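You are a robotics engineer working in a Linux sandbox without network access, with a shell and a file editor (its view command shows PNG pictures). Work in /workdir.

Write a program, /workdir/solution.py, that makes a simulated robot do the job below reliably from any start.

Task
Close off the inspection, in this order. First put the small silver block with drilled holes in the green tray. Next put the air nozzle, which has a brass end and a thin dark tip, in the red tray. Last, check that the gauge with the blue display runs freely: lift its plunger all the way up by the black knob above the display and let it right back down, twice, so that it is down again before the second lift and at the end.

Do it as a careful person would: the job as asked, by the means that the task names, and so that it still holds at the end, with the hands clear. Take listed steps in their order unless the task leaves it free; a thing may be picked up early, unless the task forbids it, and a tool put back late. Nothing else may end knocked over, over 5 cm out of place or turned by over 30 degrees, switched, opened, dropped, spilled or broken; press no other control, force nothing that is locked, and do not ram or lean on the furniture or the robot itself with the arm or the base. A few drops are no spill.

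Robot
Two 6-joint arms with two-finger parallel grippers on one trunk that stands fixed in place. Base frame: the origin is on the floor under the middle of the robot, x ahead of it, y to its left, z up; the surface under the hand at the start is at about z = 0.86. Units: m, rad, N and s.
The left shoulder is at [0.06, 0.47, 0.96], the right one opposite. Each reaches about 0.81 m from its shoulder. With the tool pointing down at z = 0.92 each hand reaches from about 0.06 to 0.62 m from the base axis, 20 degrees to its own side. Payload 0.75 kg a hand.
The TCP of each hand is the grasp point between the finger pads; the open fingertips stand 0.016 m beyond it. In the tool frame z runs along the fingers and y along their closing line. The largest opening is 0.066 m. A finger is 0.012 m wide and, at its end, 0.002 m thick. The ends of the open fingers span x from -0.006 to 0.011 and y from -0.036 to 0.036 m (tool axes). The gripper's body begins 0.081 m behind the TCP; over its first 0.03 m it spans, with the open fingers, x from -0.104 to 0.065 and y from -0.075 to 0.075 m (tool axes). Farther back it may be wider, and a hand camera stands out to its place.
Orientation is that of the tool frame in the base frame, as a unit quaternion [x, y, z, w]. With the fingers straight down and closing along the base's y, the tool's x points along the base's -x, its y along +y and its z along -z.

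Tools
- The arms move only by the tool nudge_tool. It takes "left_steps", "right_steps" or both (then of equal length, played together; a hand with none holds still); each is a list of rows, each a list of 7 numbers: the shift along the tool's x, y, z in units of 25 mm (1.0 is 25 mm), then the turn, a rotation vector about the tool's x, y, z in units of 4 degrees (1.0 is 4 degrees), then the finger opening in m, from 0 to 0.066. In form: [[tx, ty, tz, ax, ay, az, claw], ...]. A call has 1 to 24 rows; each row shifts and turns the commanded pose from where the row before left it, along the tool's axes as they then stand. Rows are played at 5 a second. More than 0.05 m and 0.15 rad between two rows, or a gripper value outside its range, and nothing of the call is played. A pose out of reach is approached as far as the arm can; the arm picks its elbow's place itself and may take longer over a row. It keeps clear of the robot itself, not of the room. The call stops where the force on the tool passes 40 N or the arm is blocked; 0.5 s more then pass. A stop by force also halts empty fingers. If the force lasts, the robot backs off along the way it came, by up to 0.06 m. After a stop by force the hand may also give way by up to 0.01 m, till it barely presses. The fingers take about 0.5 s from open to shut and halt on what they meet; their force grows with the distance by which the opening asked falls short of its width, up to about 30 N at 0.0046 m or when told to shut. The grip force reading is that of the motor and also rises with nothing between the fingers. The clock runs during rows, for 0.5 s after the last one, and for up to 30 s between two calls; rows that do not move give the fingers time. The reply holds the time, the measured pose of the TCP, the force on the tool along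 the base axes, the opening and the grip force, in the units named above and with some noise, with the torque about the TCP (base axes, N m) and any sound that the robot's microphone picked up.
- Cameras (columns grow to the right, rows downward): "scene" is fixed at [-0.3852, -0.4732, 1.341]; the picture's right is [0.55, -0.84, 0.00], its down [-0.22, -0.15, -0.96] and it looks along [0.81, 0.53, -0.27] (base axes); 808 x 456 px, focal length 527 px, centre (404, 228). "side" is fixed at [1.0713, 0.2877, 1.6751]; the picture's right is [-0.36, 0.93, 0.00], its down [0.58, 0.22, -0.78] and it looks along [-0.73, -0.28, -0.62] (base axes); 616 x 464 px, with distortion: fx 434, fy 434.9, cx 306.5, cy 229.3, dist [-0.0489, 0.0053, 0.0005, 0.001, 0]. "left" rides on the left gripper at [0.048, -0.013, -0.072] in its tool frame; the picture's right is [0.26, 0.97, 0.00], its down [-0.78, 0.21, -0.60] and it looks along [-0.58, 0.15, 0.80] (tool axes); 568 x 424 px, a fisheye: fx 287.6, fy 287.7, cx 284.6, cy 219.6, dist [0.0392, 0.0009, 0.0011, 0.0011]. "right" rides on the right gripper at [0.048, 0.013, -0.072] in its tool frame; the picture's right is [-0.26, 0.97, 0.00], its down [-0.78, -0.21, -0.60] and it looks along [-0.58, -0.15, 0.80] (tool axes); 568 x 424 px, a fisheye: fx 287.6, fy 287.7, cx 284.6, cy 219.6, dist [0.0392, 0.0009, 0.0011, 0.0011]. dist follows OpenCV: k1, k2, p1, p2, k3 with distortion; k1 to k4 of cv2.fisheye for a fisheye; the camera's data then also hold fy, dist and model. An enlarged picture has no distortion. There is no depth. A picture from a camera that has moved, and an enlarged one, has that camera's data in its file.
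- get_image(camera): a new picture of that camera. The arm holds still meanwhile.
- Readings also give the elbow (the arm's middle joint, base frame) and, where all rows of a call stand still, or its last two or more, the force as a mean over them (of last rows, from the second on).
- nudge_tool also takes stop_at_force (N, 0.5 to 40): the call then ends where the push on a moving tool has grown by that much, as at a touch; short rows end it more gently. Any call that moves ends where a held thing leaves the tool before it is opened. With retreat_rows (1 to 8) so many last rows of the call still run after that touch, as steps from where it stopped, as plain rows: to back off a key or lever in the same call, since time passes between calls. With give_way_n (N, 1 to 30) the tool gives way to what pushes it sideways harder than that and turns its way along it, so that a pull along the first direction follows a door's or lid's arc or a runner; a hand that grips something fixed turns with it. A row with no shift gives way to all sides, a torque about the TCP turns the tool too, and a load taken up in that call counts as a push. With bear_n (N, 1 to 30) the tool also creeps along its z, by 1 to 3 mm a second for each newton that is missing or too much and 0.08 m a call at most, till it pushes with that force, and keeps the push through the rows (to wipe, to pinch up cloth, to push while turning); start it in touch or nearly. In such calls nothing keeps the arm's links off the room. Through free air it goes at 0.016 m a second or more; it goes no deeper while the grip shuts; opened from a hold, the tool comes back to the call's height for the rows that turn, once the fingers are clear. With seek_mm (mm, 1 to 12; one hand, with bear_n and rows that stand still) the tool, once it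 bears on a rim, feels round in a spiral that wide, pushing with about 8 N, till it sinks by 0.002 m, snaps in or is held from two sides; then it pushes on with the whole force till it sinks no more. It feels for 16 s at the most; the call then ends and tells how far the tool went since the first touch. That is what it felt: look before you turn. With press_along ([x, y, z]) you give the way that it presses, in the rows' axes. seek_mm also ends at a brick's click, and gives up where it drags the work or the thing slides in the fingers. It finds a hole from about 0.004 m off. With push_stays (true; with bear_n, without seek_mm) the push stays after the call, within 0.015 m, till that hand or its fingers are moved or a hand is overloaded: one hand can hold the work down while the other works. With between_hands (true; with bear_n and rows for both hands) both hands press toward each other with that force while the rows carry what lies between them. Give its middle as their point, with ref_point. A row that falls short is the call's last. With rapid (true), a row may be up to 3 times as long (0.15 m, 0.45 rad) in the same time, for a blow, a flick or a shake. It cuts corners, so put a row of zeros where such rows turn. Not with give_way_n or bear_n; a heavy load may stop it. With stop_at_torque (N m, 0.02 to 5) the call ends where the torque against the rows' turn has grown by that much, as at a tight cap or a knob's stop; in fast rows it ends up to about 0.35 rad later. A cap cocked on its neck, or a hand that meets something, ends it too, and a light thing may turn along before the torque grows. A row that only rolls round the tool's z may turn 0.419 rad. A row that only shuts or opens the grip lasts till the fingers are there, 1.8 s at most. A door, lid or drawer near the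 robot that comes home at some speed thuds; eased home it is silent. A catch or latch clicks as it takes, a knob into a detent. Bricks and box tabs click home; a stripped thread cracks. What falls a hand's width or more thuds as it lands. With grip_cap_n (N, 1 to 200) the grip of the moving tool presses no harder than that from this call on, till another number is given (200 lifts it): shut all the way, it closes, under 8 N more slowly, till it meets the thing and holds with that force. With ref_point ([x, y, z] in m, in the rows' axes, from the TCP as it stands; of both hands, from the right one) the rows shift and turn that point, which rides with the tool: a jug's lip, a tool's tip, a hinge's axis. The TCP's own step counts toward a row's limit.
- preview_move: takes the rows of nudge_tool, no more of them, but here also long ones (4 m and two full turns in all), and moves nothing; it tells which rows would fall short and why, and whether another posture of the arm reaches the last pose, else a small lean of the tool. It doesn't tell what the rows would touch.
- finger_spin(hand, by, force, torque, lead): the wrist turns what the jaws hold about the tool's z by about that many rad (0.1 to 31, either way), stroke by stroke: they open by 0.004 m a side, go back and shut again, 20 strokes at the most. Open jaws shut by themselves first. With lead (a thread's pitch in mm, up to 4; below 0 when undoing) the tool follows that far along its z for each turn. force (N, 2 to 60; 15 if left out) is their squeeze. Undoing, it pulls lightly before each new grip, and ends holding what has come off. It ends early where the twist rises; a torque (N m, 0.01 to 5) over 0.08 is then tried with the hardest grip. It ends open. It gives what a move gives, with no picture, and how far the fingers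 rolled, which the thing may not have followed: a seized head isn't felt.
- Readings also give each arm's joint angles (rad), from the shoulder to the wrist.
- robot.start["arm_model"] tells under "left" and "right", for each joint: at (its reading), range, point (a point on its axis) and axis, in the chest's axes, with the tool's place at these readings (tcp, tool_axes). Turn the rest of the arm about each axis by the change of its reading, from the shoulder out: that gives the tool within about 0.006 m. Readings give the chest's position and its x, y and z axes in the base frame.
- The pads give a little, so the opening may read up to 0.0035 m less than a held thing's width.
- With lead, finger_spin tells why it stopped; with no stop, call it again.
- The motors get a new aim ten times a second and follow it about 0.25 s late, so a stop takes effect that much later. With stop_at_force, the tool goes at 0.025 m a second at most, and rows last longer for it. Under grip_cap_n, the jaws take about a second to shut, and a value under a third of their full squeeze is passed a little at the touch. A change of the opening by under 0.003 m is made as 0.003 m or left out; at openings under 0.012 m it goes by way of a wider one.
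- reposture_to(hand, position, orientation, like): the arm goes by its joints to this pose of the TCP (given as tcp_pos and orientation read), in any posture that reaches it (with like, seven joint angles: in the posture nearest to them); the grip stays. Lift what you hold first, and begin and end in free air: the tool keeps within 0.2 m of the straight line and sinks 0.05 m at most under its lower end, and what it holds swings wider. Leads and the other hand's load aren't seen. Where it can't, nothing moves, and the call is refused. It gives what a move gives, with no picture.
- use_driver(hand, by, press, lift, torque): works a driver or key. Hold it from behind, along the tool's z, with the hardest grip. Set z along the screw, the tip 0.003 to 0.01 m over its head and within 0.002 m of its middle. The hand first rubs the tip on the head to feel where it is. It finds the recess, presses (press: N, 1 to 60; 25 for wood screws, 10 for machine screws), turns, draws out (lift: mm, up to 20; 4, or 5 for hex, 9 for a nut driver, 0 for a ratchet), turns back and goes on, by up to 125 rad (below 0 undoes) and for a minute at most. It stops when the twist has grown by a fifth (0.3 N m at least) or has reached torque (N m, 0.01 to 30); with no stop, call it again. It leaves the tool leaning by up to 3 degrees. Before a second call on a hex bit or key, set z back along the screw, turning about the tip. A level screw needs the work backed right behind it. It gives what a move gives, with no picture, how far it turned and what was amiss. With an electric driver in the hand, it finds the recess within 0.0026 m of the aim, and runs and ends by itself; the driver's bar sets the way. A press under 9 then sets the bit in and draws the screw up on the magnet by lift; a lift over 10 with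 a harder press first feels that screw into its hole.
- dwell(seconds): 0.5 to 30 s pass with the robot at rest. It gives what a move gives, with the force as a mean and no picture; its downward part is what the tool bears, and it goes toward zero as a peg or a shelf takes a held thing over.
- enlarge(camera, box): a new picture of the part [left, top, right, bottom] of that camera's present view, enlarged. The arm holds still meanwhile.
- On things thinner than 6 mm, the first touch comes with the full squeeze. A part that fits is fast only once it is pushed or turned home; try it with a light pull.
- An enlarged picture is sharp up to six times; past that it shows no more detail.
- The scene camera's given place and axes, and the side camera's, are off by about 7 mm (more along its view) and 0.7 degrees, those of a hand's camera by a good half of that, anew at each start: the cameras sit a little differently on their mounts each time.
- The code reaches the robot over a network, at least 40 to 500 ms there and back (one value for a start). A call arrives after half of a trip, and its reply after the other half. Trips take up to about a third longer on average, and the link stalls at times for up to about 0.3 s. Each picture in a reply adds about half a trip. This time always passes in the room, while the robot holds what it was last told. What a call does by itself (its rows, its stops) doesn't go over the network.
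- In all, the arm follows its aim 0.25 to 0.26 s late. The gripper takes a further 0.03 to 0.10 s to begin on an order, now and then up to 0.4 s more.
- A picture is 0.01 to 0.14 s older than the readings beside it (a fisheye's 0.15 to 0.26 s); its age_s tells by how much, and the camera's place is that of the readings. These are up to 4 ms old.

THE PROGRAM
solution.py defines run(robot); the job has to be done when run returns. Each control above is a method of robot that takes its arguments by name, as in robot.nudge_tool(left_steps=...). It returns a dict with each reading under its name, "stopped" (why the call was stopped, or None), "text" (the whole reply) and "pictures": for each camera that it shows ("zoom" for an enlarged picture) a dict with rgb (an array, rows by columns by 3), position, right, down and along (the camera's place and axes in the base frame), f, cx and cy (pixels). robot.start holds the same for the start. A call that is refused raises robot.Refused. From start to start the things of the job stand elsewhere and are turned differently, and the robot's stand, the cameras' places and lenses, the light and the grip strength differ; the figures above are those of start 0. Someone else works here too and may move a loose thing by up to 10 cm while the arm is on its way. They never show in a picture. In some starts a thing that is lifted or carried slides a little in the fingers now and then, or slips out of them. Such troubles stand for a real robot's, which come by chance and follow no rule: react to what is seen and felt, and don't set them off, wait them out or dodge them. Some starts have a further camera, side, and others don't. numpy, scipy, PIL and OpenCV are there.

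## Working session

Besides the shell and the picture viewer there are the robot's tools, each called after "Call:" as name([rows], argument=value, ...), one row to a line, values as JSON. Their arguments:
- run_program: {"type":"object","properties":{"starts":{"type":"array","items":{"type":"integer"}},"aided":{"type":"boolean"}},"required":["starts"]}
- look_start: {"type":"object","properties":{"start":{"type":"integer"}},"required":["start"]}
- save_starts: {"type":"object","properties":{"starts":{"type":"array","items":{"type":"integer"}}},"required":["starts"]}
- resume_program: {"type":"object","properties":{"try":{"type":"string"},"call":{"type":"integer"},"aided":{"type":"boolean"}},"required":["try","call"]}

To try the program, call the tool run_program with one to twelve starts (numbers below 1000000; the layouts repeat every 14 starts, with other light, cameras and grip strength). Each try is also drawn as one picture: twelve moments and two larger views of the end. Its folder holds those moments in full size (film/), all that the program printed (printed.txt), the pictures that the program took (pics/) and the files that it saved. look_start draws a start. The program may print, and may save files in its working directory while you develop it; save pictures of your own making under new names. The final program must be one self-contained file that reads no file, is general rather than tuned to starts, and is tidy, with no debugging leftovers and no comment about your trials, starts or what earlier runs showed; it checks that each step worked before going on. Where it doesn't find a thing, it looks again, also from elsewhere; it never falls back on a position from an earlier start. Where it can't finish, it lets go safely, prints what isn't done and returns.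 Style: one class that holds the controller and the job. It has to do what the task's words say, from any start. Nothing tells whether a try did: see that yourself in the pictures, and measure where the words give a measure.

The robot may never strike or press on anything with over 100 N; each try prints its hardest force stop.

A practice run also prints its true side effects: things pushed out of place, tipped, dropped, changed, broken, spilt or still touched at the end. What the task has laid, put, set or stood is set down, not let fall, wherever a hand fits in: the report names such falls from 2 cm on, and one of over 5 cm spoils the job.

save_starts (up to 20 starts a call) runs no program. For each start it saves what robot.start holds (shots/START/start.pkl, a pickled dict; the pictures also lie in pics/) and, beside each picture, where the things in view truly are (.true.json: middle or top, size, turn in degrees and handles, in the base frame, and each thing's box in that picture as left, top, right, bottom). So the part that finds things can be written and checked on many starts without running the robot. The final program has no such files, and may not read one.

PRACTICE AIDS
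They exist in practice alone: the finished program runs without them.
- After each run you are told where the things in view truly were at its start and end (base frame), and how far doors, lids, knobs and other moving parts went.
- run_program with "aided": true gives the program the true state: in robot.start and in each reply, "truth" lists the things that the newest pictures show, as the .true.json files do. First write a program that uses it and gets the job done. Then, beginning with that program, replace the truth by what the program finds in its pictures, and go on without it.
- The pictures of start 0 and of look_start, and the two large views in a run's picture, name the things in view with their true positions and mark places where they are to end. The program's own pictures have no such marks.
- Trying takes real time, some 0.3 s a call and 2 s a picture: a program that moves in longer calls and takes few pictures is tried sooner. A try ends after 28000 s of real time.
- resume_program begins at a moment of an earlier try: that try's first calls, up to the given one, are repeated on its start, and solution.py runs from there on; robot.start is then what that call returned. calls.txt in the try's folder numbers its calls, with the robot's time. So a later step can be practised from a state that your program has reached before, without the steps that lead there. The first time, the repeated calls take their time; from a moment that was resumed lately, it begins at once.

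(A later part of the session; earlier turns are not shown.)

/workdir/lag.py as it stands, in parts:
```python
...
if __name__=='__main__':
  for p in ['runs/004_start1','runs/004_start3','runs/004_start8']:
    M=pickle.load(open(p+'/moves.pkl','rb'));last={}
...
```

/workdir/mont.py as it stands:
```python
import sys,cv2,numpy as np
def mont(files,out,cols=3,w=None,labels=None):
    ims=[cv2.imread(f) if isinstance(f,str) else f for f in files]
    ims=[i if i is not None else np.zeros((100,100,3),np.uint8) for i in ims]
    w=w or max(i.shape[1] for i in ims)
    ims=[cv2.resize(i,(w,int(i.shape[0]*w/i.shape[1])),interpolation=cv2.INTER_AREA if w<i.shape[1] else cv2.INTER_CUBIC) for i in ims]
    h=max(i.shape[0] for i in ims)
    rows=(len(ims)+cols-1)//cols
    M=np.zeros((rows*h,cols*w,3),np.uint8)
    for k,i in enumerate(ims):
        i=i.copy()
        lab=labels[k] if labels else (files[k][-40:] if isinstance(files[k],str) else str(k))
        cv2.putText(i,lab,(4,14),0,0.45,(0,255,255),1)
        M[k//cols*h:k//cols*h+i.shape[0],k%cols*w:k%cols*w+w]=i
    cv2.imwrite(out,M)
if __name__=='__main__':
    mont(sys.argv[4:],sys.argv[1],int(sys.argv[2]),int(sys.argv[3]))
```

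```bash
cd /workdir; mkdir -p src; cat > src/a_head.py <<'E'
"""Close off the inspection: block to the green tray, nozzle to the red tray, work the gauge twice.

Everything is found with the hand cameras. Each arm first calibrates its joint offsets and its
camera's mount on the bench's own texture and on its fingertips. Poses are 4 x 4 matrices in the
base frame; a "true" pose has that calibration applied, a "read" pose is as the motors tell it.
"""
from types import SimpleNamespace

import cv2
import numpy as np
from scipy.optimize import least_squares
from scipy.spatial.transform import Rotation

UP = np.array([0.0, 0.0, 1.0])


class Inspection:
    BENCH = 0.86                  # height of the bench top
    OPEN = 0.066                  # largest opening
    TIP = 0.016                   # the fingertips lie this far beyond the TCP
    PAD = 0.003                   # the middle of the pads lies this far along the tool's x
    REACH = 0.59                  # from shoulder to wrist, with the elbow still bent
    ROLL = 2.85                   # usable turn of the last joint

    def __init__(self, robot):
        self.robot = robot
        self.reply = robot.start
        self.arms = {name: self.make_arm(name) for name in ("right", "left")}
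        self.seen = {}

E
cat > src/b_kin.py <<'E'
    # ------------------------------------------------------------------ kinematics

    @staticmethod
    def frame(position, axes):
        pose = np.eye(4)
        pose[:3, :3], pose[:3, 3] = axes, position
        return pose

    @staticmethod
    def carry_over(pose, points):
        return np.asarray(points) @ pose[:3, :3].T + pose[:3, 3]

    @staticmethod
    def wrap(angle, period=2 * np.pi):
        return (angle + period / 2) % period - period / 2

    @staticmethod
    def level(angle):
        return np.array([np.cos(angle), np.sin(angle), 0.0])

    @classmethod
    def tool(cls, position, heading, pitch=0.0, bank=0.0):
        """A tool pose whose camera looks toward heading; pitch swings the fingers from down toward there."""
        return cls.frame(position, Rotation.from_euler("ZXY", [heading, bank, np.pi - pitch]).as_matrix())

    @classmethod
    def camera_frame(cls, picture):
        axes = np.array([picture["right"], picture["down"], picture["along"]], float).T
        return cls.frame(picture["position"], Rotation.from_matrix(axes).as_matrix())

    def make_arm(self, name):
        start = self.robot.start
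        model = start["arm_model"][name]
        chain = np.array([model["point"][1], model["point"][3], model["point"][5], model["tcp"]])
        arm = SimpleNamespace(name=name, side=1 if name == "left" else -1, opening=self.OPEN,
                              shoulder=np.add(start["chest position"], chain[0]),
                              links=np.linalg.norm(np.diff(chain, axis=0), axis=1),
                              offsets=np.zeros(6), rise=0.0, calibrated=False)
        arm.home = self.read_pose(arm)
        arm.command = arm.home[:3, :3]
        arm.given_mount = np.linalg.inv(arm.home) @ self.camera_frame(start["pictures"][name])
        arm.mount = arm.given_mount
        return arm

    def joints_of(self, arm, pose):
        """Azimuth, upper arm elevation, elbow bend, forearm roll, wrist pitch and wrist roll for a pose."""
        upper, fore, hand = arm.links
        wrist = pose[:3, 3] - hand * pose[:3, 2] - arm.shoulder
        span = np.linalg.norm(wrist)
        azimuth, rise = np.arctan2(wrist[1], wrist[0]), np.arcsin(wrist[2] / span)
        first = rise + np.arccos(min(1.0, (upper ** 2 + span ** 2 - fore ** 2) / (2 * upper * span)))
        second = rise - np.arccos(min(1.0, (fore ** 2 + span ** 2 - upper ** 2) / (2 * fore * span)))
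        rest = (Rotation.from_euler("ZY", [azimuth, -second]).inv() * Rotation.from_matrix(pose[:3, :3])
                * Rotation.from_euler("Y", -np.pi / 2))
        return np.r_[azimuth, first, second - first, rest.as_euler("XYX")]

    def pose_of(self, arm, joints):
        upper, fore, hand = arm.links
        forearm = Rotation.from_euler("ZY", [joints[0], -joints[1] - joints[2]])
        axes = (forearm * Rotation.from_euler("XYX", joints[3:]) * Rotation.from_euler("Y", np.pi / 2)).as_matrix()
        elbow = arm.shoulder + upper * (np.cos(joints[1]) * self.level(joints[0]) + np.sin(joints[1]) * UP)
        return self.frame(elbow + forearm.apply([fore, 0, 0]) + hand * axes[:, 2], axes)

    def read_pose(self, arm):
        axes = Rotation.from_quat(self.reply[arm.name + "_orientation"]).as_matrix()
        return self.frame(self.reply[arm.name + "_tcp_pos"], axes)

    def true_of(self, arm, joints):
        return self.frame(arm.rise * UP, np.eye(3)) @ self.pose_of(arm, joints + arm.offsets)

    def true_pose(self, arm):
        return self.true_of(arm, self.joints_of(arm, self.read_pose(arm)))

    def joints_for(self, arm, pose):
        return self.joints_of(arm, self.frame(-arm.rise * UP, np.eye(3)) @ pose) - arm.offsets

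    def reaches(self, arm, pose):
        if np.linalg.norm(pose[:3, 3] - arm.links[2] * pose[:3, 2] - arm.shoulder) > self.REACH:
            return False
        joints = self.joints_for(arm, pose)
        return abs(joints[3]) < 1.2 and 0.2 < joints[4] < 2.1 and abs(joints[5]) < self.ROLL

    def width(self, arm):
        return self.reply[arm.name + "_width"]

E
cat > src/c_move.py <<'E'
    # ------------------------------------------------------------------ motion

    def swing_and_twist(self, arm, pose):
        """A pose's lean off the vertical, and its heading counted on from the arm's own direction."""
        lean = np.cross(-UP, pose[:3, 2])
        lean *= np.arccos(np.clip(-pose[2, 2], -1, 1)) / max(np.linalg.norm(lean), 1e-9)
        back = Rotation.from_rotvec(-lean).apply(pose[:3, 0])
        out = pose[:3, 3] - arm.shoulder
        azimuth = np.arctan2(out[1], out[0])
        return np.r_[lean, azimuth + self.wrap(np.arctan2(-back[1], -back[0]) - azimuth)]

    def send(self, arm, rows, **options):
        """Play rows; tells whether they all ran."""
        for first in range(0, len(rows), 24):
            steps = [[float(value) for value in row] for row in rows[first:first + 24]]
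            self.reply = self.robot.nudge_tool(**{arm.name + "_steps": steps}, **options)
            if self.reply["stopped"]:
                return False
        return True

    def step(self, arm, pose, pace=0.03, rest=0, **options):
        """Shift the command by what the hand lacks of a true pose, along a straight line."""
        now, goal = self.read_pose(arm), self.pose_of(arm, self.joints_for(arm, pose))
        shift = goal[:3, 3] - now[:3, 3]
        begin = self.swing_and_twist(arm, self.frame(now[:3, 3], arm.command))
        turn = self.swing_and_twist(arm, goal) - self.swing_and_twist(arm, now)
        count = int(max(1, np.ceil(np.linalg.norm(shift) / pace), np.ceil(np.abs(turn).sum() / 0.135)))
        rows = []
        for index in range(1, count + 1):
            along = begin + turn * index / count
            axes = Rotation.from_rotvec(along[:3]).as_matrix() @ self.tool(np.zeros(3), along[3])[:3, :3]
            rows.append(np.r_[arm.command.T @ shift / count / 0.025,
                              Rotation.from_matrix(arm.command.T @ axes).as_rotvec(degrees=True) / 4, arm.opening])
            arm.command = axes
        return self.send(arm, rows + [[0] * 6 + [arm.opening]] * rest, **options)

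    def miss(self, arm, pose):
        return np.linalg.norm(self.true_pose(arm)[:3, 3] - pose[:3, 3])

    def move(self, arm, pose, within=0.02, pace=0.03, tries=4):
        """Go to a true pose, and take up the joints' sag until the hand is within that distance of it."""
        for _ in range(tries):
            if not self.step(arm, pose, pace):
                return False
            if self.miss(arm, pose) < within:
                break
        return True

    def grip(self, arm, opening, rows=3):
        arm.opening = opening
        self.send(arm, [[0] * 6 + [opening]] * rows)

E
cat > src/d_cam.py <<'E'
    # ------------------------------------------------------------------ cameras

    @staticmethod
    def pixels(lens, points):
        """Where points in a fisheye camera's frame show in its picture."""
        radius = np.maximum(np.hypot(points[..., 0], points[..., 1]), 1e-9)
        angle = np.arctan2(radius, points[..., 2])
        scale = angle * np.polyval([*lens["dist"][::-1], 1.0], angle ** 2) / radius
        return points[..., :2] * scale[..., None] * [lens["f"], lens["fy"]] + [lens["cx"], lens["cy"]]

    @staticmethod
    def rays(lens, pixels):
        flat = (np.asarray(pixels, float) - [lens["cx"], lens["cy"]]) / [lens["f"], lens["fy"]]
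        radius = angle = np.maximum(np.linalg.norm(flat, axis=-1, keepdims=True), 1e-9)
        for _ in range(6):
            angle = radius / np.polyval([*lens["dist"][::-1], 1.0], angle ** 2)
        return np.concatenate([flat / radius * np.sin(angle), np.cos(angle)], axis=-1)

    @staticmethod
    def sample(image, pixels):
        flat = np.float32(pixels).reshape(-1, pixels.shape[-2], 2)
        values = cv2.remap(image, flat[..., 0], flat[..., 1], cv2.INTER_LINEAR)
        return values.reshape(pixels.shape[:-1] + image.shape[2:])

    def eye(self, view):
        return self.true_of(view.arm, view.joints) @ view.arm.mount

    def project(self, view, points):
        return self.pixels(view.lens, self.carry_over(np.linalg.inv(self.eye(view)), points))

    @staticmethod
    def onto_level(eye, rays, height):
        rays = rays @ eye[:3, :3].T
        return eye[:2, 3] + rays[..., :2] * (height - eye[2, 3]) / np.minimum(rays[..., 2:], -0.05)

    def make_view(self, arm, picture, width):
        """A picture with the arm's joints, and its colours taken relative to the bench's."""
        hand = self.camera_frame(picture) @ np.linalg.inv(arm.given_mount)
        logs = np.log(cv2.GaussianBlur(np.float32(picture["rgb"]), (0, 0), 0.8) + 3)
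        colour = np.dstack([logs[..., 1] - logs[..., 0], logs[..., 1] - logs[..., 2], logs.mean(axis=2)])
        greenish = (colour[..., 0] > 0.1) & (colour[..., 1] > 0.02) & (colour[..., 1] < 0.35) & (colour[..., 2] > 4.1)
        bench = np.median(colour[greenish], axis=0) if greenish.sum() > 2000 else np.array([0.25, 0.15, 4.7])
        colour -= np.float32(bench)
        return SimpleNamespace(arm=arm, lens=picture, joints=self.joints_of(arm, hand), width=width,
                               green=colour[..., 0], yellow=colour[..., 1], light=colour[..., 2])

    def look(self, arm):
        self.send(arm, [[0] * 6 + [arm.opening]])
        picture = self.robot.get_image(camera=arm.name)["pictures"][arm.name]
        return self.make_view(arm, picture, self.width(arm))

    def clear_pixels(self, view):
        """The part of a picture that the fingers and the lens's rim leave free."""
        clear = np.zeros(view.light.shape, np.uint8)
        clear[2:-2, 2:-2] = cv2.erode(np.uint8(view.lens["rgb"].max(axis=2) > 2), np.ones((5, 5)))[2:-2, 2:-2]
        to_camera = np.linalg.inv(view.arm.mount)
        for side in (-1, 1):
            slices = []
            for depth in np.linspace(-0.002, 0.075, 12):
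                half, thick = 0.0075 + 0.135 * depth, 0.003 + 0.62 * depth
                slices.append([[self.PAD + x, side * (view.width / 2 + y), self.TIP - depth]
                               for x in (-half, 0, half) for y in (-0.001, thick / 2, thick)])
            outline = self.pixels(view.lens, self.carry_over(to_camera, np.array(slices)))
            for near, far in zip(outline, outline[1:]):
                cv2.fillConvexPoly(clear, cv2.convexHull(np.int32(np.r_[near, far])), 0)
        return clear

    @staticmethod
    def bench_pixels(view):
        return np.uint8((abs(view.green) < 0.16) & (abs(view.yellow) < 0.1) & (abs(view.light) < 0.45))

E
cat > src/e_cal.py <<'E'
    # ------------------------------------------------------------------ calibration

    def fingertips(self, views):
        """Rays to the near corners of the open fingertips, which are dark in every view."""
        light = np.max([view.light for view in views], axis=0)
        top, bottom, left, right, zoom = 80, 290, 110, 460, 4
        light = cv2.resize(light[top:bottom, left:right], None, fx=zoom, fy=zoom, interpolation=cv2.INTER_CUBIC)
        dark = cv2.morphologyEx(np.uint8(light < -0.3), cv2.MORPH_OPEN, np.ones((3, 3)))
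        _, labels, stats, _ = cv2.connectedComponentsWithStats(dark)
        fingers = sorted(1 + np.argsort(stats[1:, cv2.CC_STAT_AREA])[-2:], key=lambda label: stats[label, 0])
        corners = []
        for side, label in zip((-1, 1), fingers):
            rows, columns = np.nonzero(labels == label)
            best = np.argmin(rows + 0.4 * side * columns)
            corners.append([(columns[best] + 0.5) / zoom - 0.5 + left, (rows[best] + 0.5) / zoom - 0.5 + top])
        return self.rays(views[0].lens, corners)

    def bench_texture(self, view, grid):
        """The bench's fine pattern as seen from straight above, and where it is in view."""
        pixels = self.project(view, grid)
        bare = cv2.morphologyEx(self.bench_pixels(view), cv2.MORPH_CLOSE, np.ones((5, 5))) & self.clear_pixels(view)
        place = self.eye(view)[:3, 3]
        valid = np.float32(self.sample(cv2.erode(bare, np.ones((7, 7))), pixels))
        valid *= np.linalg.norm(grid[..., :2] - place[:2], axis=-1) < 1.3 * (place[2] - self.BENCH)
        light = self.sample(view.light, pixels) * valid
        fine, coarse = (cv2.GaussianBlur(light, (0, 0), sigma) / (cv2.GaussianBlur(valid, (0, 0), sigma) + 1e-4)
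                        for sigma in (1.0, 5.0))
        return np.clip(fine - coarse, -0.05, 0.05) * valid, valid

    def bench_matches(self, views, search):
        """For each pair of views, the rays under which both see the same patches of the bench."""
        cell, half = 0.001, 20
        middle = np.mean([self.eye(view)[1, 3] for view in views])
        xs, ys = np.arange(0.15, 0.65, cell), np.arange(middle - 0.45, middle + 0.45, cell)
        grid = np.stack(np.broadcast_arrays(xs[:, None], ys, self.BENCH), axis=-1)
        maps = [self.bench_texture(view, grid) for view in views]
        matches, wide = [], half + search
        for one, (patches, valid) in enumerate(maps):
            for other, (field, also_valid) in enumerate(maps[:one]):
                shared = cv2.blur(valid * also_valid, (2 * half + 1,) * 2)[wide:-wide:22, wide:-wide:22] > 0.9
                pairs = []
                for row, column in np.argwhere(shared) * 22 + wide:
                    score = cv2.matchTemplate(field[row - wide:row + wide + 1, column - wide:column + wide + 1],
                                              patches[row - half:row + half + 1, column - half:column + half + 1],
                                              cv2.TM_CCOEFF_NORMED)
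                    _, peak, _, (v, u) = cv2.minMaxLoc(score)
                    if peak > 0.5 and 0 < min(u, v) and max(u, v) < 2 * search:
                        sides = np.array([score[u - 1:u + 2:2, v], score[u, v - 1:v + 2:2]])
                        fine = (sides[:, 1] - sides[:, 0]) / (4 * peak - 2 * sides.sum(axis=1) + 1e-6)
                        pairs.append([grid[row, column], grid[row, column] + cell * np.r_[fine + [u, v] - search, 0]])
                if len(pairs) > 3:
                    ends = zip((one, other), np.swapaxes(pairs, 0, 1))
                    matches.append([(index, self.carry_over(np.linalg.inv(self.eye(views[index])), points))
                                    for index, points in ends])
        return matches

    def calibrate(self, arm, views):
        """Fit joint offsets and camera mount so that the views agree; tells whether they then do."""
        spread = np.r_[0.02, 0.012, 0.015, 0.05, 0.03, 0.06, [0.005] * 3, [0.006] * 3, 0.003]
        corners = np.array([[self.PAD + 0.006, side * self.OPEN / 2, self.TIP] for side in (-1, 1)])
        tips = self.fingertips(views)

        def adopt(values):
            values = values * spread
            arm.offsets, arm.rise = values[:6], values[12]
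            arm.mount = arm.given_mount @ self.frame(values[6:9], Rotation.from_rotvec(values[9:12]).as_matrix())

        def gaps(matches):
            eyes = [self.eye(view) for view in views]
            return np.concatenate([np.subtract(*(self.onto_level(eyes[index], rays, self.BENCH) for index, rays in pair))
                                   for pair in matches] + [np.zeros((0, 2))])

        def errors(values, matches):
            adopt(values)
            seen = self.carry_over(np.linalg.inv(arm.mount), corners)
            off = seen / np.linalg.norm(seen, axis=1, keepdims=True) - tips
            robust = gaps(matches).ravel() / 0.001
            return np.r_[0.5 * np.sign(robust) * np.sqrt(np.log1p(robust ** 2)), off.ravel() / 0.002, values]

        values, matches = least_squares(errors, np.zeros(len(spread)), args=([],)).x, []
        for search in (32, 16, 5):
            adopt(values)
            matches = self.bench_matches(views, search)
            values = least_squares(errors, values, args=(matches,), max_nfev=25).x
        adopt(values)
        agreeing = np.linalg.norm(gaps(matches), axis=1) < 0.0015
        arm.calibrated = agreeing.sum() > 40 and agreeing.mean() > 0.6
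        return arm.calibrated

E
cat > build.sh <<'E'
#!/bin/bash
cd /workdir; cat src/[a-y]_*.py src/z_run.py > core.py
E
chmod +x build.sh; printf '\ndef run(robot):\n    Inspection(robot).work()\n' > src/z_run.py; ./build.sh
cat > off.py <<'E'
import pickle,numpy as np,cv2,time,glob,sys
from types import SimpleNamespace
from scipy.spatial.transform import Rotation as Ro
from core import Inspection
np.set_printoptions(precision=1,suppress=True,linewidth=200)
def load(p):
    st,log=pickle.load(open(p+'/log.pkl','rb'))
    I=Inspection(SimpleNamespace(start=st))
    V=[I.make_view(I.arms[h],st['pictures'][h],0.066) for h in('right','left')]+[I.make_view(I.arms[h],q['pictures'][h],r[h+'_width']) for h,r,q in log]
    return I,V,st
E
cat > t1.py <<'E'
from off import *
for p in sorted(glob.glob('runs/004_*')):
    I,V,st=load(p)
    for h,sets in(('right',[[0,2,3,4,5,6,7,8,9,10],[0,3,4,6,8],[0,3,4,6,8,9]]),('left',[[1,13,14,15,16,17],[1,14,15,17]])):
        a=I.arms[h];ref=None
        for ks in sets:
            t=time.time();ok=I.calibrate(a,[V[k] for k in ks]);t=time.time()-t
            P=[I.tool([.3,a.side*y,.88],hd) for y,hd in((.3,0),(.05,1.5*-a.side),(.15,-2),(.15,2))]+[I.tool([.7,a.side*.2,1.04],-.4*a.side,1.05)]
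            T=np.array([I.true_of(a,I.joints_of(a,q)) for q in P])
            ref=T if ref is None else ref
            print(p[9:],h[0],ok,'%.1fs'%t,np.degrees(a.offsets),(a.mount[:3,3]-a.given_mount[:3,3])*1000,'%.1f'%(a.rise*1000),'dxy',np.linalg.norm((T-ref)[:,:2,3],axis=1)*1000,'dz',(T-ref)[:,2,3]*1000)
E
python3 t1.py
```

```text
start1 r True 5.2s [-0.   0.1 -0.3  1.2 -1.1  1.5] [2.7 1.3 2.5] 3.0 dxy [0. 0. 0. 0. 0.] dz [0. 0. 0. 0. 0.]
start1 r True 1.8s [-0.   0.1 -0.3  1.2 -1.2  1.4] [3.  1.3 2.4] 3.1 dxy [0.2 0.2 0.2 0.2 0.1] dz [-0.1 -0.2 -0.1 -0.1 -0.2]
start1 r True 2.3s [ 0.   0.1 -0.1  1.2 -1.   1.5] [2.9 1.4 2.4] 2.3 dxy [0.5 0.4 0.4 0.4 0.3] dz [-0.3 -0.3 -0.3 -0.3 -0.3]
start1 l True 2.2s [-0.  -0.2 -0.1  2.   0.4  2.3] [1.7 0.9 1. ] 1.1 dxy [0. 0. 0. 0. 0.] dz [0. 0. 0. 0. 0.]
start1 l True 1.2s [-0.  -0.2  0.1  2.   0.7  2.2] [2.  0.9 0.7] -1.0 dxy [0.6 0.4 0.5 0.5 0.3] dz [-1.2 -1.1 -1.2 -1.2 -1.3]
start12 r True 4.5s [ 0.1 -0.2 -0.3  1.3 -0.3  1.2] [-0.8 -1.2 -5.7] 4.2 dxy [0. 0. 0. 0. 0.] dz [0. 0. 0. 0. 0.]
start12 r True 1.6s [ 0.1 -0.3 -0.5  1.4 -0.5  1. ] [-0.5 -1.4 -5.8] 4.8 dxy [0.7 0.6 0.7 0.7 0.2] dz [-0.3 -0.6 -0.4 -0.4 -0.8]
start12 r True 2.0s [ 0.1 -0.2 -0.3  1.3 -0.2  1.2] [-0.7 -1.3 -5.7] 3.6 dxy [0.1 0.1 0.1 0.1 0.1] dz [-0.5 -0.4 -0.5 -0.5 -0.5]
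start12 l True 2.5s [-0.  -0.1 -0.4  2.7 -0.7  0.3] [ 5.6  4.  -5.3] 2.0 dxy [0. 0. 0. 0. 0.] dz [0. 0. 0. 0. 0.]
start12 l True 1.3s [-0.  -0.1 -0.7  2.6 -1.1  0.5] [ 5.3  4.1 -4.9] 5.3 dxy [0.9 0.5 0.8 0.8 0.2] dz [1.7 1.4 1.5 1.5 1.4]
start21 r True 5.4s [ 0.1 -0.1 -0.1  0.1  0.4 -1.7] [ 1.3  0.4 -1.4] 1.4 dxy [0. 0. 0. 0. 0.] dz [0. 0. 0. 0. 0.]
start21 r True 1.8s [ 0.  -0.  -0.2  0.   0.3 -1.6] [ 1.1  0.2 -1.3] 1.9 dxy [0.6 0.8 0.8 0.8 1. ] dz [0.3 0.4 0.4 0.4 0.4]
start21 r True 2.3s [ 0.1 -0.  -0.2  0.   0.4 -1.6] [ 1.2  0.2 -1.3] 1.4 dxy [0.3 0.4 0.3 0.3 0.3] dz [0.  0.2 0.1 0.1 0.2]
start21 l True 2.5s [-0.   0.1  0.3 -3.6  1.2 -2.8] [ 1.8  0.4 -9.1] -0.9 dxy [0. 0. 0. 0. 0.] dz [0. 0. 0. 0. 0.]
start21 l True 1.3s [-0.   0.2  0.3 -3.5  1.2 -2.8] [ 1.3  0.7 -8.8] -0.8 dxy [0.3 0.3 0.3 0.3 0.3] dz [0.3 0.4 0.3 0.3 0.4]
start3 r True 4.5s [ 0.1 -0.3 -0.6  0.6 -0.9 -0.3] [-6.3 -2.9  2.9] 4.3 dxy [0. 0. 0. 0. 0.] dz [0. 0. 0. 0. 0.]
start3 r True 1.7s [ 0.  -0.4 -0.7  0.7 -1.  -0.3] [-6.1 -3.   2.7] 5.2 dxy [0.5 0.5 0.5 0.5 0.6] dz [-0.5 -1.3 -0.9 -0.9 -1.9]
start3 r True 2.0s [ 0.1 -0.3 -0.5  0.6 -0.8 -0.2] [-6.3 -3.2  2.8] 3.6 dxy [0.4 0.6 0.5 0.5 0.5] dz [-0.5 -0.5 -0.5 -0.5 -0.7]
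start3 l True 2.6s [-0.1  0.1  0.  -2.3  0.6 -1.1] [ 3.6 -5.7  1.5] 0.3 dxy [0. 0. 0. 0. 0.] dz [0. 0. 0. 0. 0.]
start3 l True 1.4s [-0.1  0.2  0.3 -2.2  0.9 -1.2] [ 3.4 -5.7  1.5] -1.9 dxy [0.6 0.3 0.5 0.5 0.2] dz [-0.7 -0.2 -0.5 -0.5  0. ]
start5 r True 5.0s [-0.   0.1 -0.2  0.9  0.4 -5.2] [ 1.1  2.6 -2.4] 0.5 dxy [0. 0. 0. 0. 0.] dz [0. 0. 0. 0. 0.]
start5 r True 1.7s [ 0.  -0.2 -0.5  0.9 -0.  -5.2] [ 1.1  2.3 -2.4] 4.6 dxy [1.  0.6 0.8 0.8 0.4] dz [ 1.6  0.5  1.   1.  -0.1]
start5 r True 2.0s [ 0.  -0.2 -0.1  0.8  0.4 -5.1] [ 1.1  2.2 -2.4] 2.0 dxy [0.3 0.3 0.3 0.3 0.6] dz [ 0.5 -0.2  0.1  0.1 -0.8]
start5 l True 2.5s [-0.1  0.5  0.1 -2.2  0.1  0.5] [ 0.5  3.1 -1.1] -2.1 dxy [0. 0. 0. 0. 0.] dz [0. 0. 0. 0. 0.]
start5 l True 1.3s [-0.   0.3  0.7 -2.1  0.6  0.3] [ 0.3  3.2 -1.1] -3.8 dxy [2.2 1.6 2.  2.  1.1] dz [-0.2 -0.5 -0.4 -0.4 -0.6]
start8 r True 4.7s [-0.1  0.1  0.1 -0.1 -1.3  0.3] [-2.6 -5.6  6.6] 0.8 dxy [0. 0. 0. 0. 0.] dz [0. 0. 0. 0. 0.]
start8 r True 1.7s [-0.  -0.  -0.  -0.1 -1.5  0.3] [-2.4 -5.6  6.3] 2.3 dxy [0.6 1.  0.8 0.8 1.5] dz [ 0.5  0.   0.2  0.2 -0.1]
start8 r True 2.0s [-0.   0.  -0.  -0.2 -1.5  0.3] [-2.4 -5.6  6.3] 2.2 dxy [0.5 0.8 0.7 0.7 1.3] dz [0.7 0.3 0.4 0.4 0.2]
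start8 l True 2.1s [-0.1  0.2 -0.8  0.4  0.  -1.2] [-2.1  1.2  0.1] 1.7 dxy [0. 0. 0. 0. 0.] dz [0. 0. 0. 0. 0.]
start8 l True 1.1s [-0.1  0.1 -0.8  0.5  0.  -1.1] [-2.2  1.3  0.2] 2.7 dxy [0.3 0.3 0.3 0.3 0.3] dz [0.7 0.6 0.6 0.6 0.6]
```

```bash
cd /workdir
cat > t2.py <<'E'
from off import *
from mont import mont
S={}
ims=[];labs=[]
for p in sorted(glob.glob('runs/00[34]_*')):
    I,V,st=load(p)
    for h in('right','left'):
        vs=[v for v in V if v.arm.name==h and v.lens['along'][2]<-.7][:7]
        I.calibrate(I.arms[h],vs)
    for k,v in enumerate(V):
        if v.lens['along'][2]>-.7:continue
        cl=I.clear_pixels(v)
        for t in st['truth']:
            n=t['name']
            if n not in('drilled aluminium block','green pass tray','red reject tray','brass air nozzle'):continue
            if '003' in p:continue
            a=np.radians(t['yaw']);u=I.level(a);w=I.level(a+np.pi/2);c=np.array(t['centre'])
            if 'block' in n: parts={'block':[c+u*x+[0,0,.006] for x in np.linspace(-.02,.02,9)]}
            elif 'tray' in n: parts={n[:5]:[c+u*x+w*y+[0,0,-.0] for x in np.linspace(-.04,.04,7) for y in np.linspace(-.035,.035,7)],'table':[c+u*x+w*y+[0,0,-.015] for x in (-.09,.09) for y in (-.08,0,.08)]}
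            else: parts={'noz-':[c+u*x for x in np.linspace(-.04,-.025,5)],'noz0':[c+u*x for x in np.linspace(-.005,.01,5)]}
            for nm,P in parts.items():
                px=I.project(v,np.array(P));ok=I.sample(cl,px)>0
                S.setdefault(nm,[]).append(np.c_[I.sample(v.green,px),I.sample(v.yellow,px),I.sample(v.light,px)][ok])
        if p[-2:] in('t3','21') and k in(4,8,10) :
            im=v.lens['rgb'][...,::-1].copy();cs,_=cv2.findContours(cl,cv2.RETR_LIST,cv2.CHAIN_APPROX_NONE);cv2.drawContours(im,cs,-1,(255,0,255),1);ims.append(im);labs.append(p)
np.set_printoptions(precision=2)
for n,s in S.items():
    s=np.concatenate(s);print(n,len(s));print(np.percentile(s,[2,10,30,50,70,90,98],axis=0).T)
mont(ims,'v/a.png',3,568,labs)
E
python3 t2.py
```

```text
block 548
[[-0.26 -0.24 -0.23 -0.23 -0.22 -0.19 -0.14]
 [-0.16 -0.12 -0.11 -0.1  -0.09 -0.09 -0.07]
 [ 0.19  0.33  0.45  0.56  0.65  0.69  0.75]]
green 2532
[[ 0.09  0.16  0.24  0.29  0.34  0.41  0.46]
 [ 0.13  0.17  0.21  0.24  0.27  0.31  0.34]
 [-0.7  -0.48 -0.32 -0.24 -0.18 -0.09  0.  ]]
table 627
[[-0.23 -0.05 -0.02 -0.    0.02  0.05  0.19]
 [-0.13 -0.02 -0.01  0.    0.01  0.02  0.08]
 [-0.73 -0.17 -0.05 -0.01  0.03  0.09  0.16]]
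noz- 318
[[-0.46 -0.44 -0.43 -0.41 -0.38 -0.32 -0.11]
 [ 0.14  0.37  0.5   0.56  0.61  0.7   0.76]
 [-0.75 -0.61 -0.36 -0.16  0.02  0.26  0.42]]
noz0 289
[[-0.34 -0.22 -0.2  -0.19 -0.17 -0.1  -0.01]
 [-0.17 -0.15 -0.14 -0.13 -0.09 -0.02  0.32]
 [-1.36 -1.28 -0.86 -0.69 -0.55 -0.39 -0.01]]
red r 3012
[[-1.31 -1.15 -1.06 -1.   -0.95 -0.85 -0.76]
 [-0.11 -0.1  -0.09 -0.08 -0.08 -0.07 -0.04]
 [-1.   -0.59 -0.33 -0.23 -0.13 -0.05  0.01]]
```

View /workdir/v/a.png

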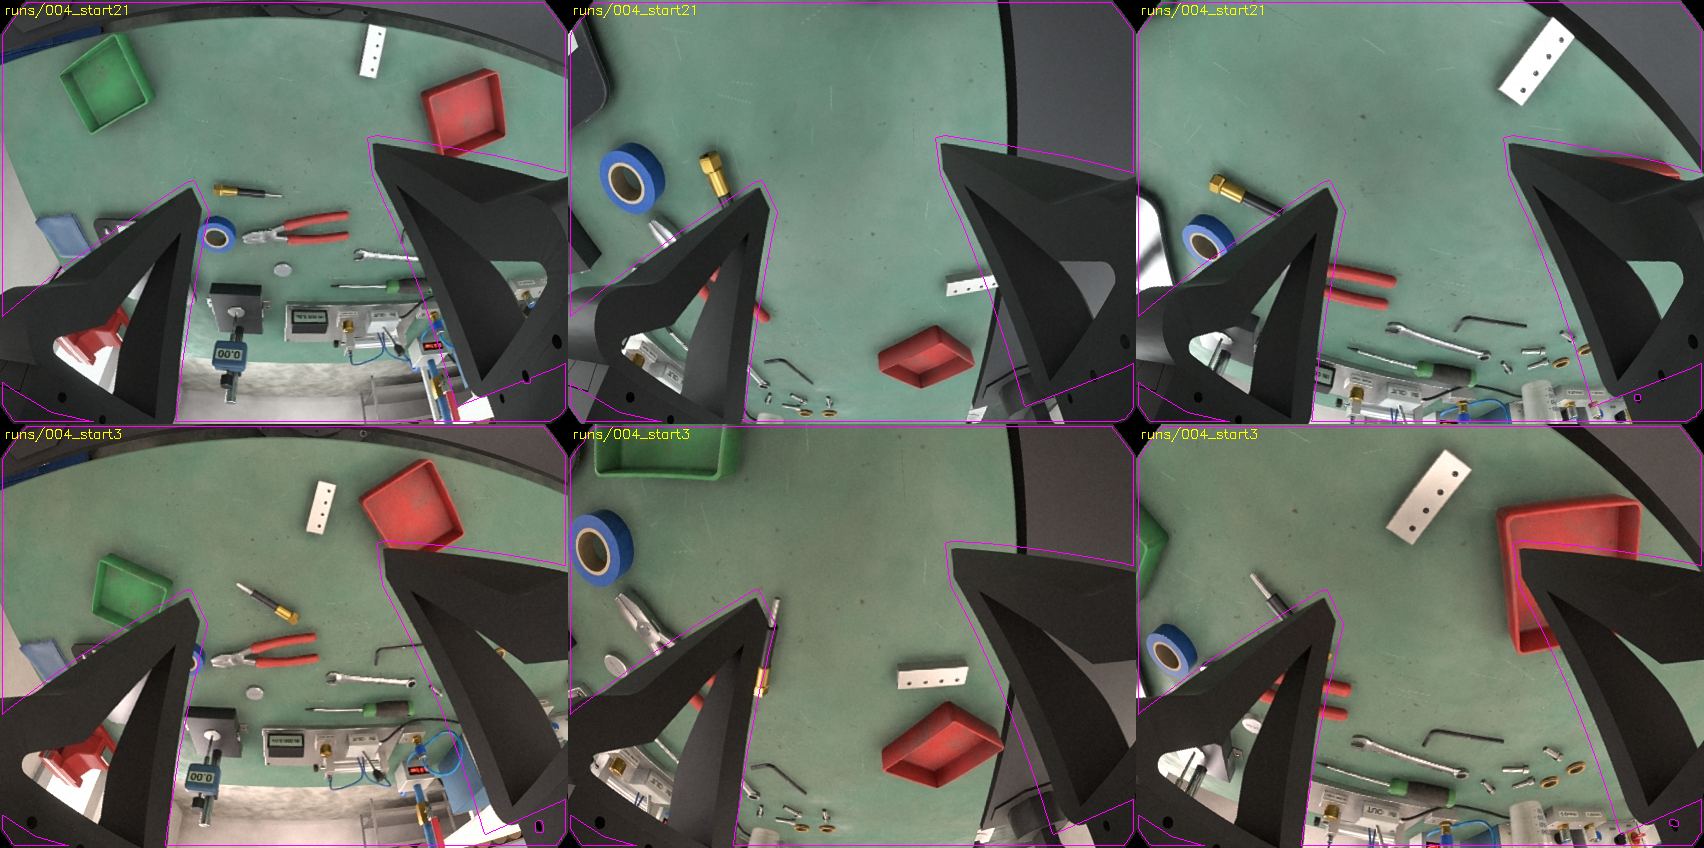

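```bash
cd /workdir; cat > t3.py <<'E'
from off import *
from mont import mont
best={}
for p in sorted(glob.glob('runs/004_*')):
    I,V,st=load(p)
    for h in('right','left'):
        vs=[v for v in V if v.arm.name==h and v.lens['along'][2]<-.7][:9]
        I.calibrate(I.arms[h],vs)
    for k,v in enumerate(V):
        cl=I.clear_pixels(v)
        for t in st['truth']:
            n=t['name']
            if n not in('drilled aluminium block','green pass tray','red reject tray','brass air nozzle'):continue
            a=np.radians(t['yaw']);u=I.level(a);w=I.level(a+np.pi/2);c=np.array(t['centre']);s=t['size']
            c[2]={'d':.872,'g':.89,'r':.89,'b':.867}[n[0]]
            P=np.array([c+u*x*(s[0]/2+.005)+w*y*(s[1]/2+.005) for x in np.linspace(-1,1,9) for y in np.linspace(-1,1,9)])
            if I.sample(cl,I.project(v,P)).min()==0:continue
            d=np.linalg.norm(I.eye(v)[:3,3]-c)+np.linalg.norm((I.eye(v)[:3,3]-c)[:2])
            res=0.0002;xs=np.arange(-.07,.07,res);hh=.065 if 'tray' in n else .025;ys=np.arange(hh,-hh,-res)
            G=c+xs[None,:,None]*u+ys[:,None,None]*w
            im=I.sample(v.lens['rgb'],I.project(v,G))[...,::-1].copy()
            for x in np.arange(-.06,.061,.01):cv2.line(im,(int((x+.07)/res),len(ys)-12),(int((x+.07)/res),len(ys)),(0,255,255))
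            for y in np.arange(-.06,.061,.01):cv2.line(im,(0,int((hh-y)/res)),(12,int((hh-y)/res)),(0,255,255))
            best.setdefault(n[0],[]).append((d,f'{p[9:]} {k} {(I.eye(v)[:3,3]-c)@np.c_[u,w,[0,0,1]]*1000}',im))
B={n:sorted(b,key=lambda x:x[0])[:2] for n,b in best.items()}
rows=[]
for n in 'bdgr':
    ims=[]
    for d,l,im in B[n]: cv2.putText(im,l,(20,14),0,.45,(0,255,255));ims.append(im)
    rows.append(np.hstack(ims))
cv2.imwrite('v/a.png',np.vstack(rows[:3]))
E
python3 t3.py
```

```text
(no output)
```

View /workdir/v/a.png

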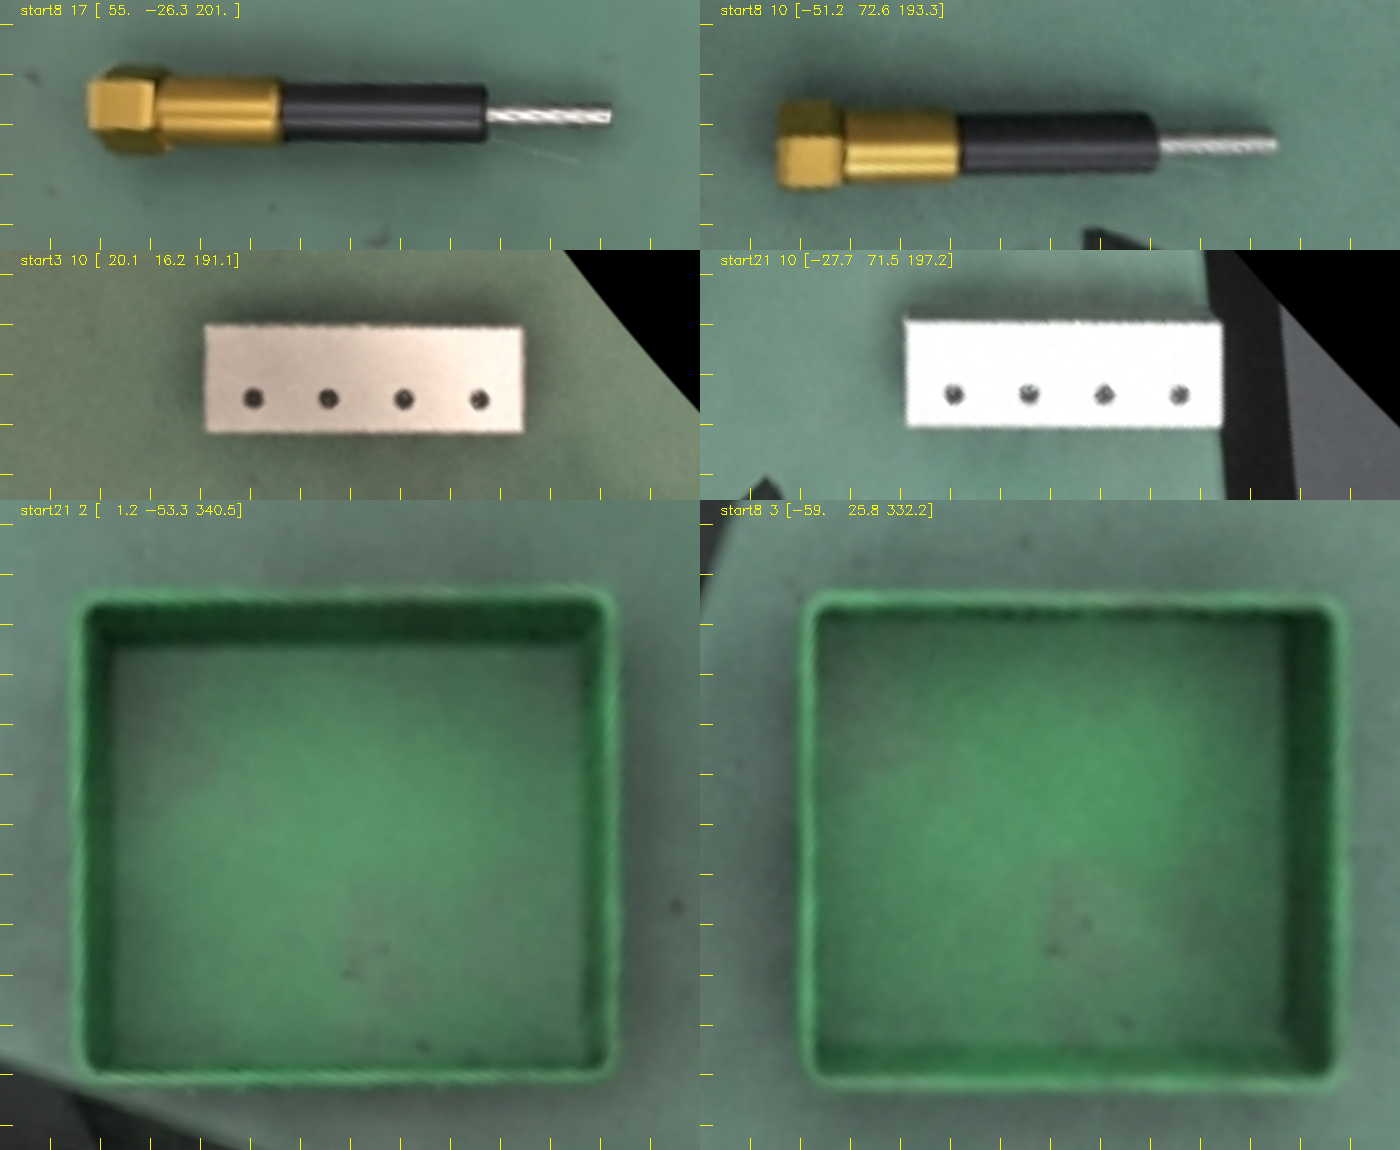

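```bash
cd /workdir
cat > t4.py <<'E'
from off import *
rows=[]
for p in ['runs/004_start1','runs/004_start5']:
    I,V,st=load(p)
    I.calibrate(I.arms['right'],[v for v in V if v.arm.name=='right' and v.lens['along'][2]<-.7][:9])
    g=[t for t in st['truth'] if 'gauge' in t['name']][0];c=np.array(g['handles'][0])
    ims=[]
    for k,dx in((7,-0.012),(11,-.012),(12,-.012),(12,0)):
        v=V[k];res=0.00025;ys=np.arange(.05,-.05,-res);zs=np.arange(.03,-.09,-res)
        G=c+[dx,0,0]+ys[None,:,None]*np.array([0,1,0])+zs[:,None,None]*np.array([0,0,1])
        px=I.project(v,G);im=I.sample(v.lens['rgb'],px)[...,::-1].copy()
        for y in np.arange(-.04,.041,.01):cv2.line(im,(int((.05-y)/res),len(zs)-12),(int((.05-y)/res),len(zs)),(0,255,255))
        for z in np.arange(-.08,.021,.01):cv2.line(im,(0,int((.03-z)/res)),(24 if abs(z)<1e-6 else 12,int((.03-z)/res)),(0,255,255))
        cv2.putText(im,f'{(I.eye(v)[:3,3]-c)*1000}',(30,14),0,.45,(0,0,255));ims.append(im)
        for nm,q in(('body',[0,.02,-.056]),('disp',[0,0.0,-.031]),('knob',[0,0,0])):
            u=I.project(v,np.array([c+q+[dx,0,0]]));print(nm,*['%.2f'%I.sample(m,u)[0] for m in(v.green,v.yellow,v.light)],end=' | ')
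        print(v.lens['rgb'][int(u[0,1]),int(u[0,0])])
    rows.append(np.hstack(ims))
cv2.imwrite('v/a.png',np.vstack(rows))
E
python3 t4.py
```

```text
body -0.06 -0.12 -0.14 | disp 0.00 0.00 0.00 | knob 0.00 0.00 0.00 | Traceback (most recent call last):
  File "/workdir/t4.py", line 17, in <module>
    print(v.lens['rgb'][int(u[0,1]),int(u[0,0])])
          ~~~~~~~~~~~~~^^^^^^^^^^^^^^^^^^^^^^^^^
IndexError: index 456 is out of bounds for axis 0 with size 424
```

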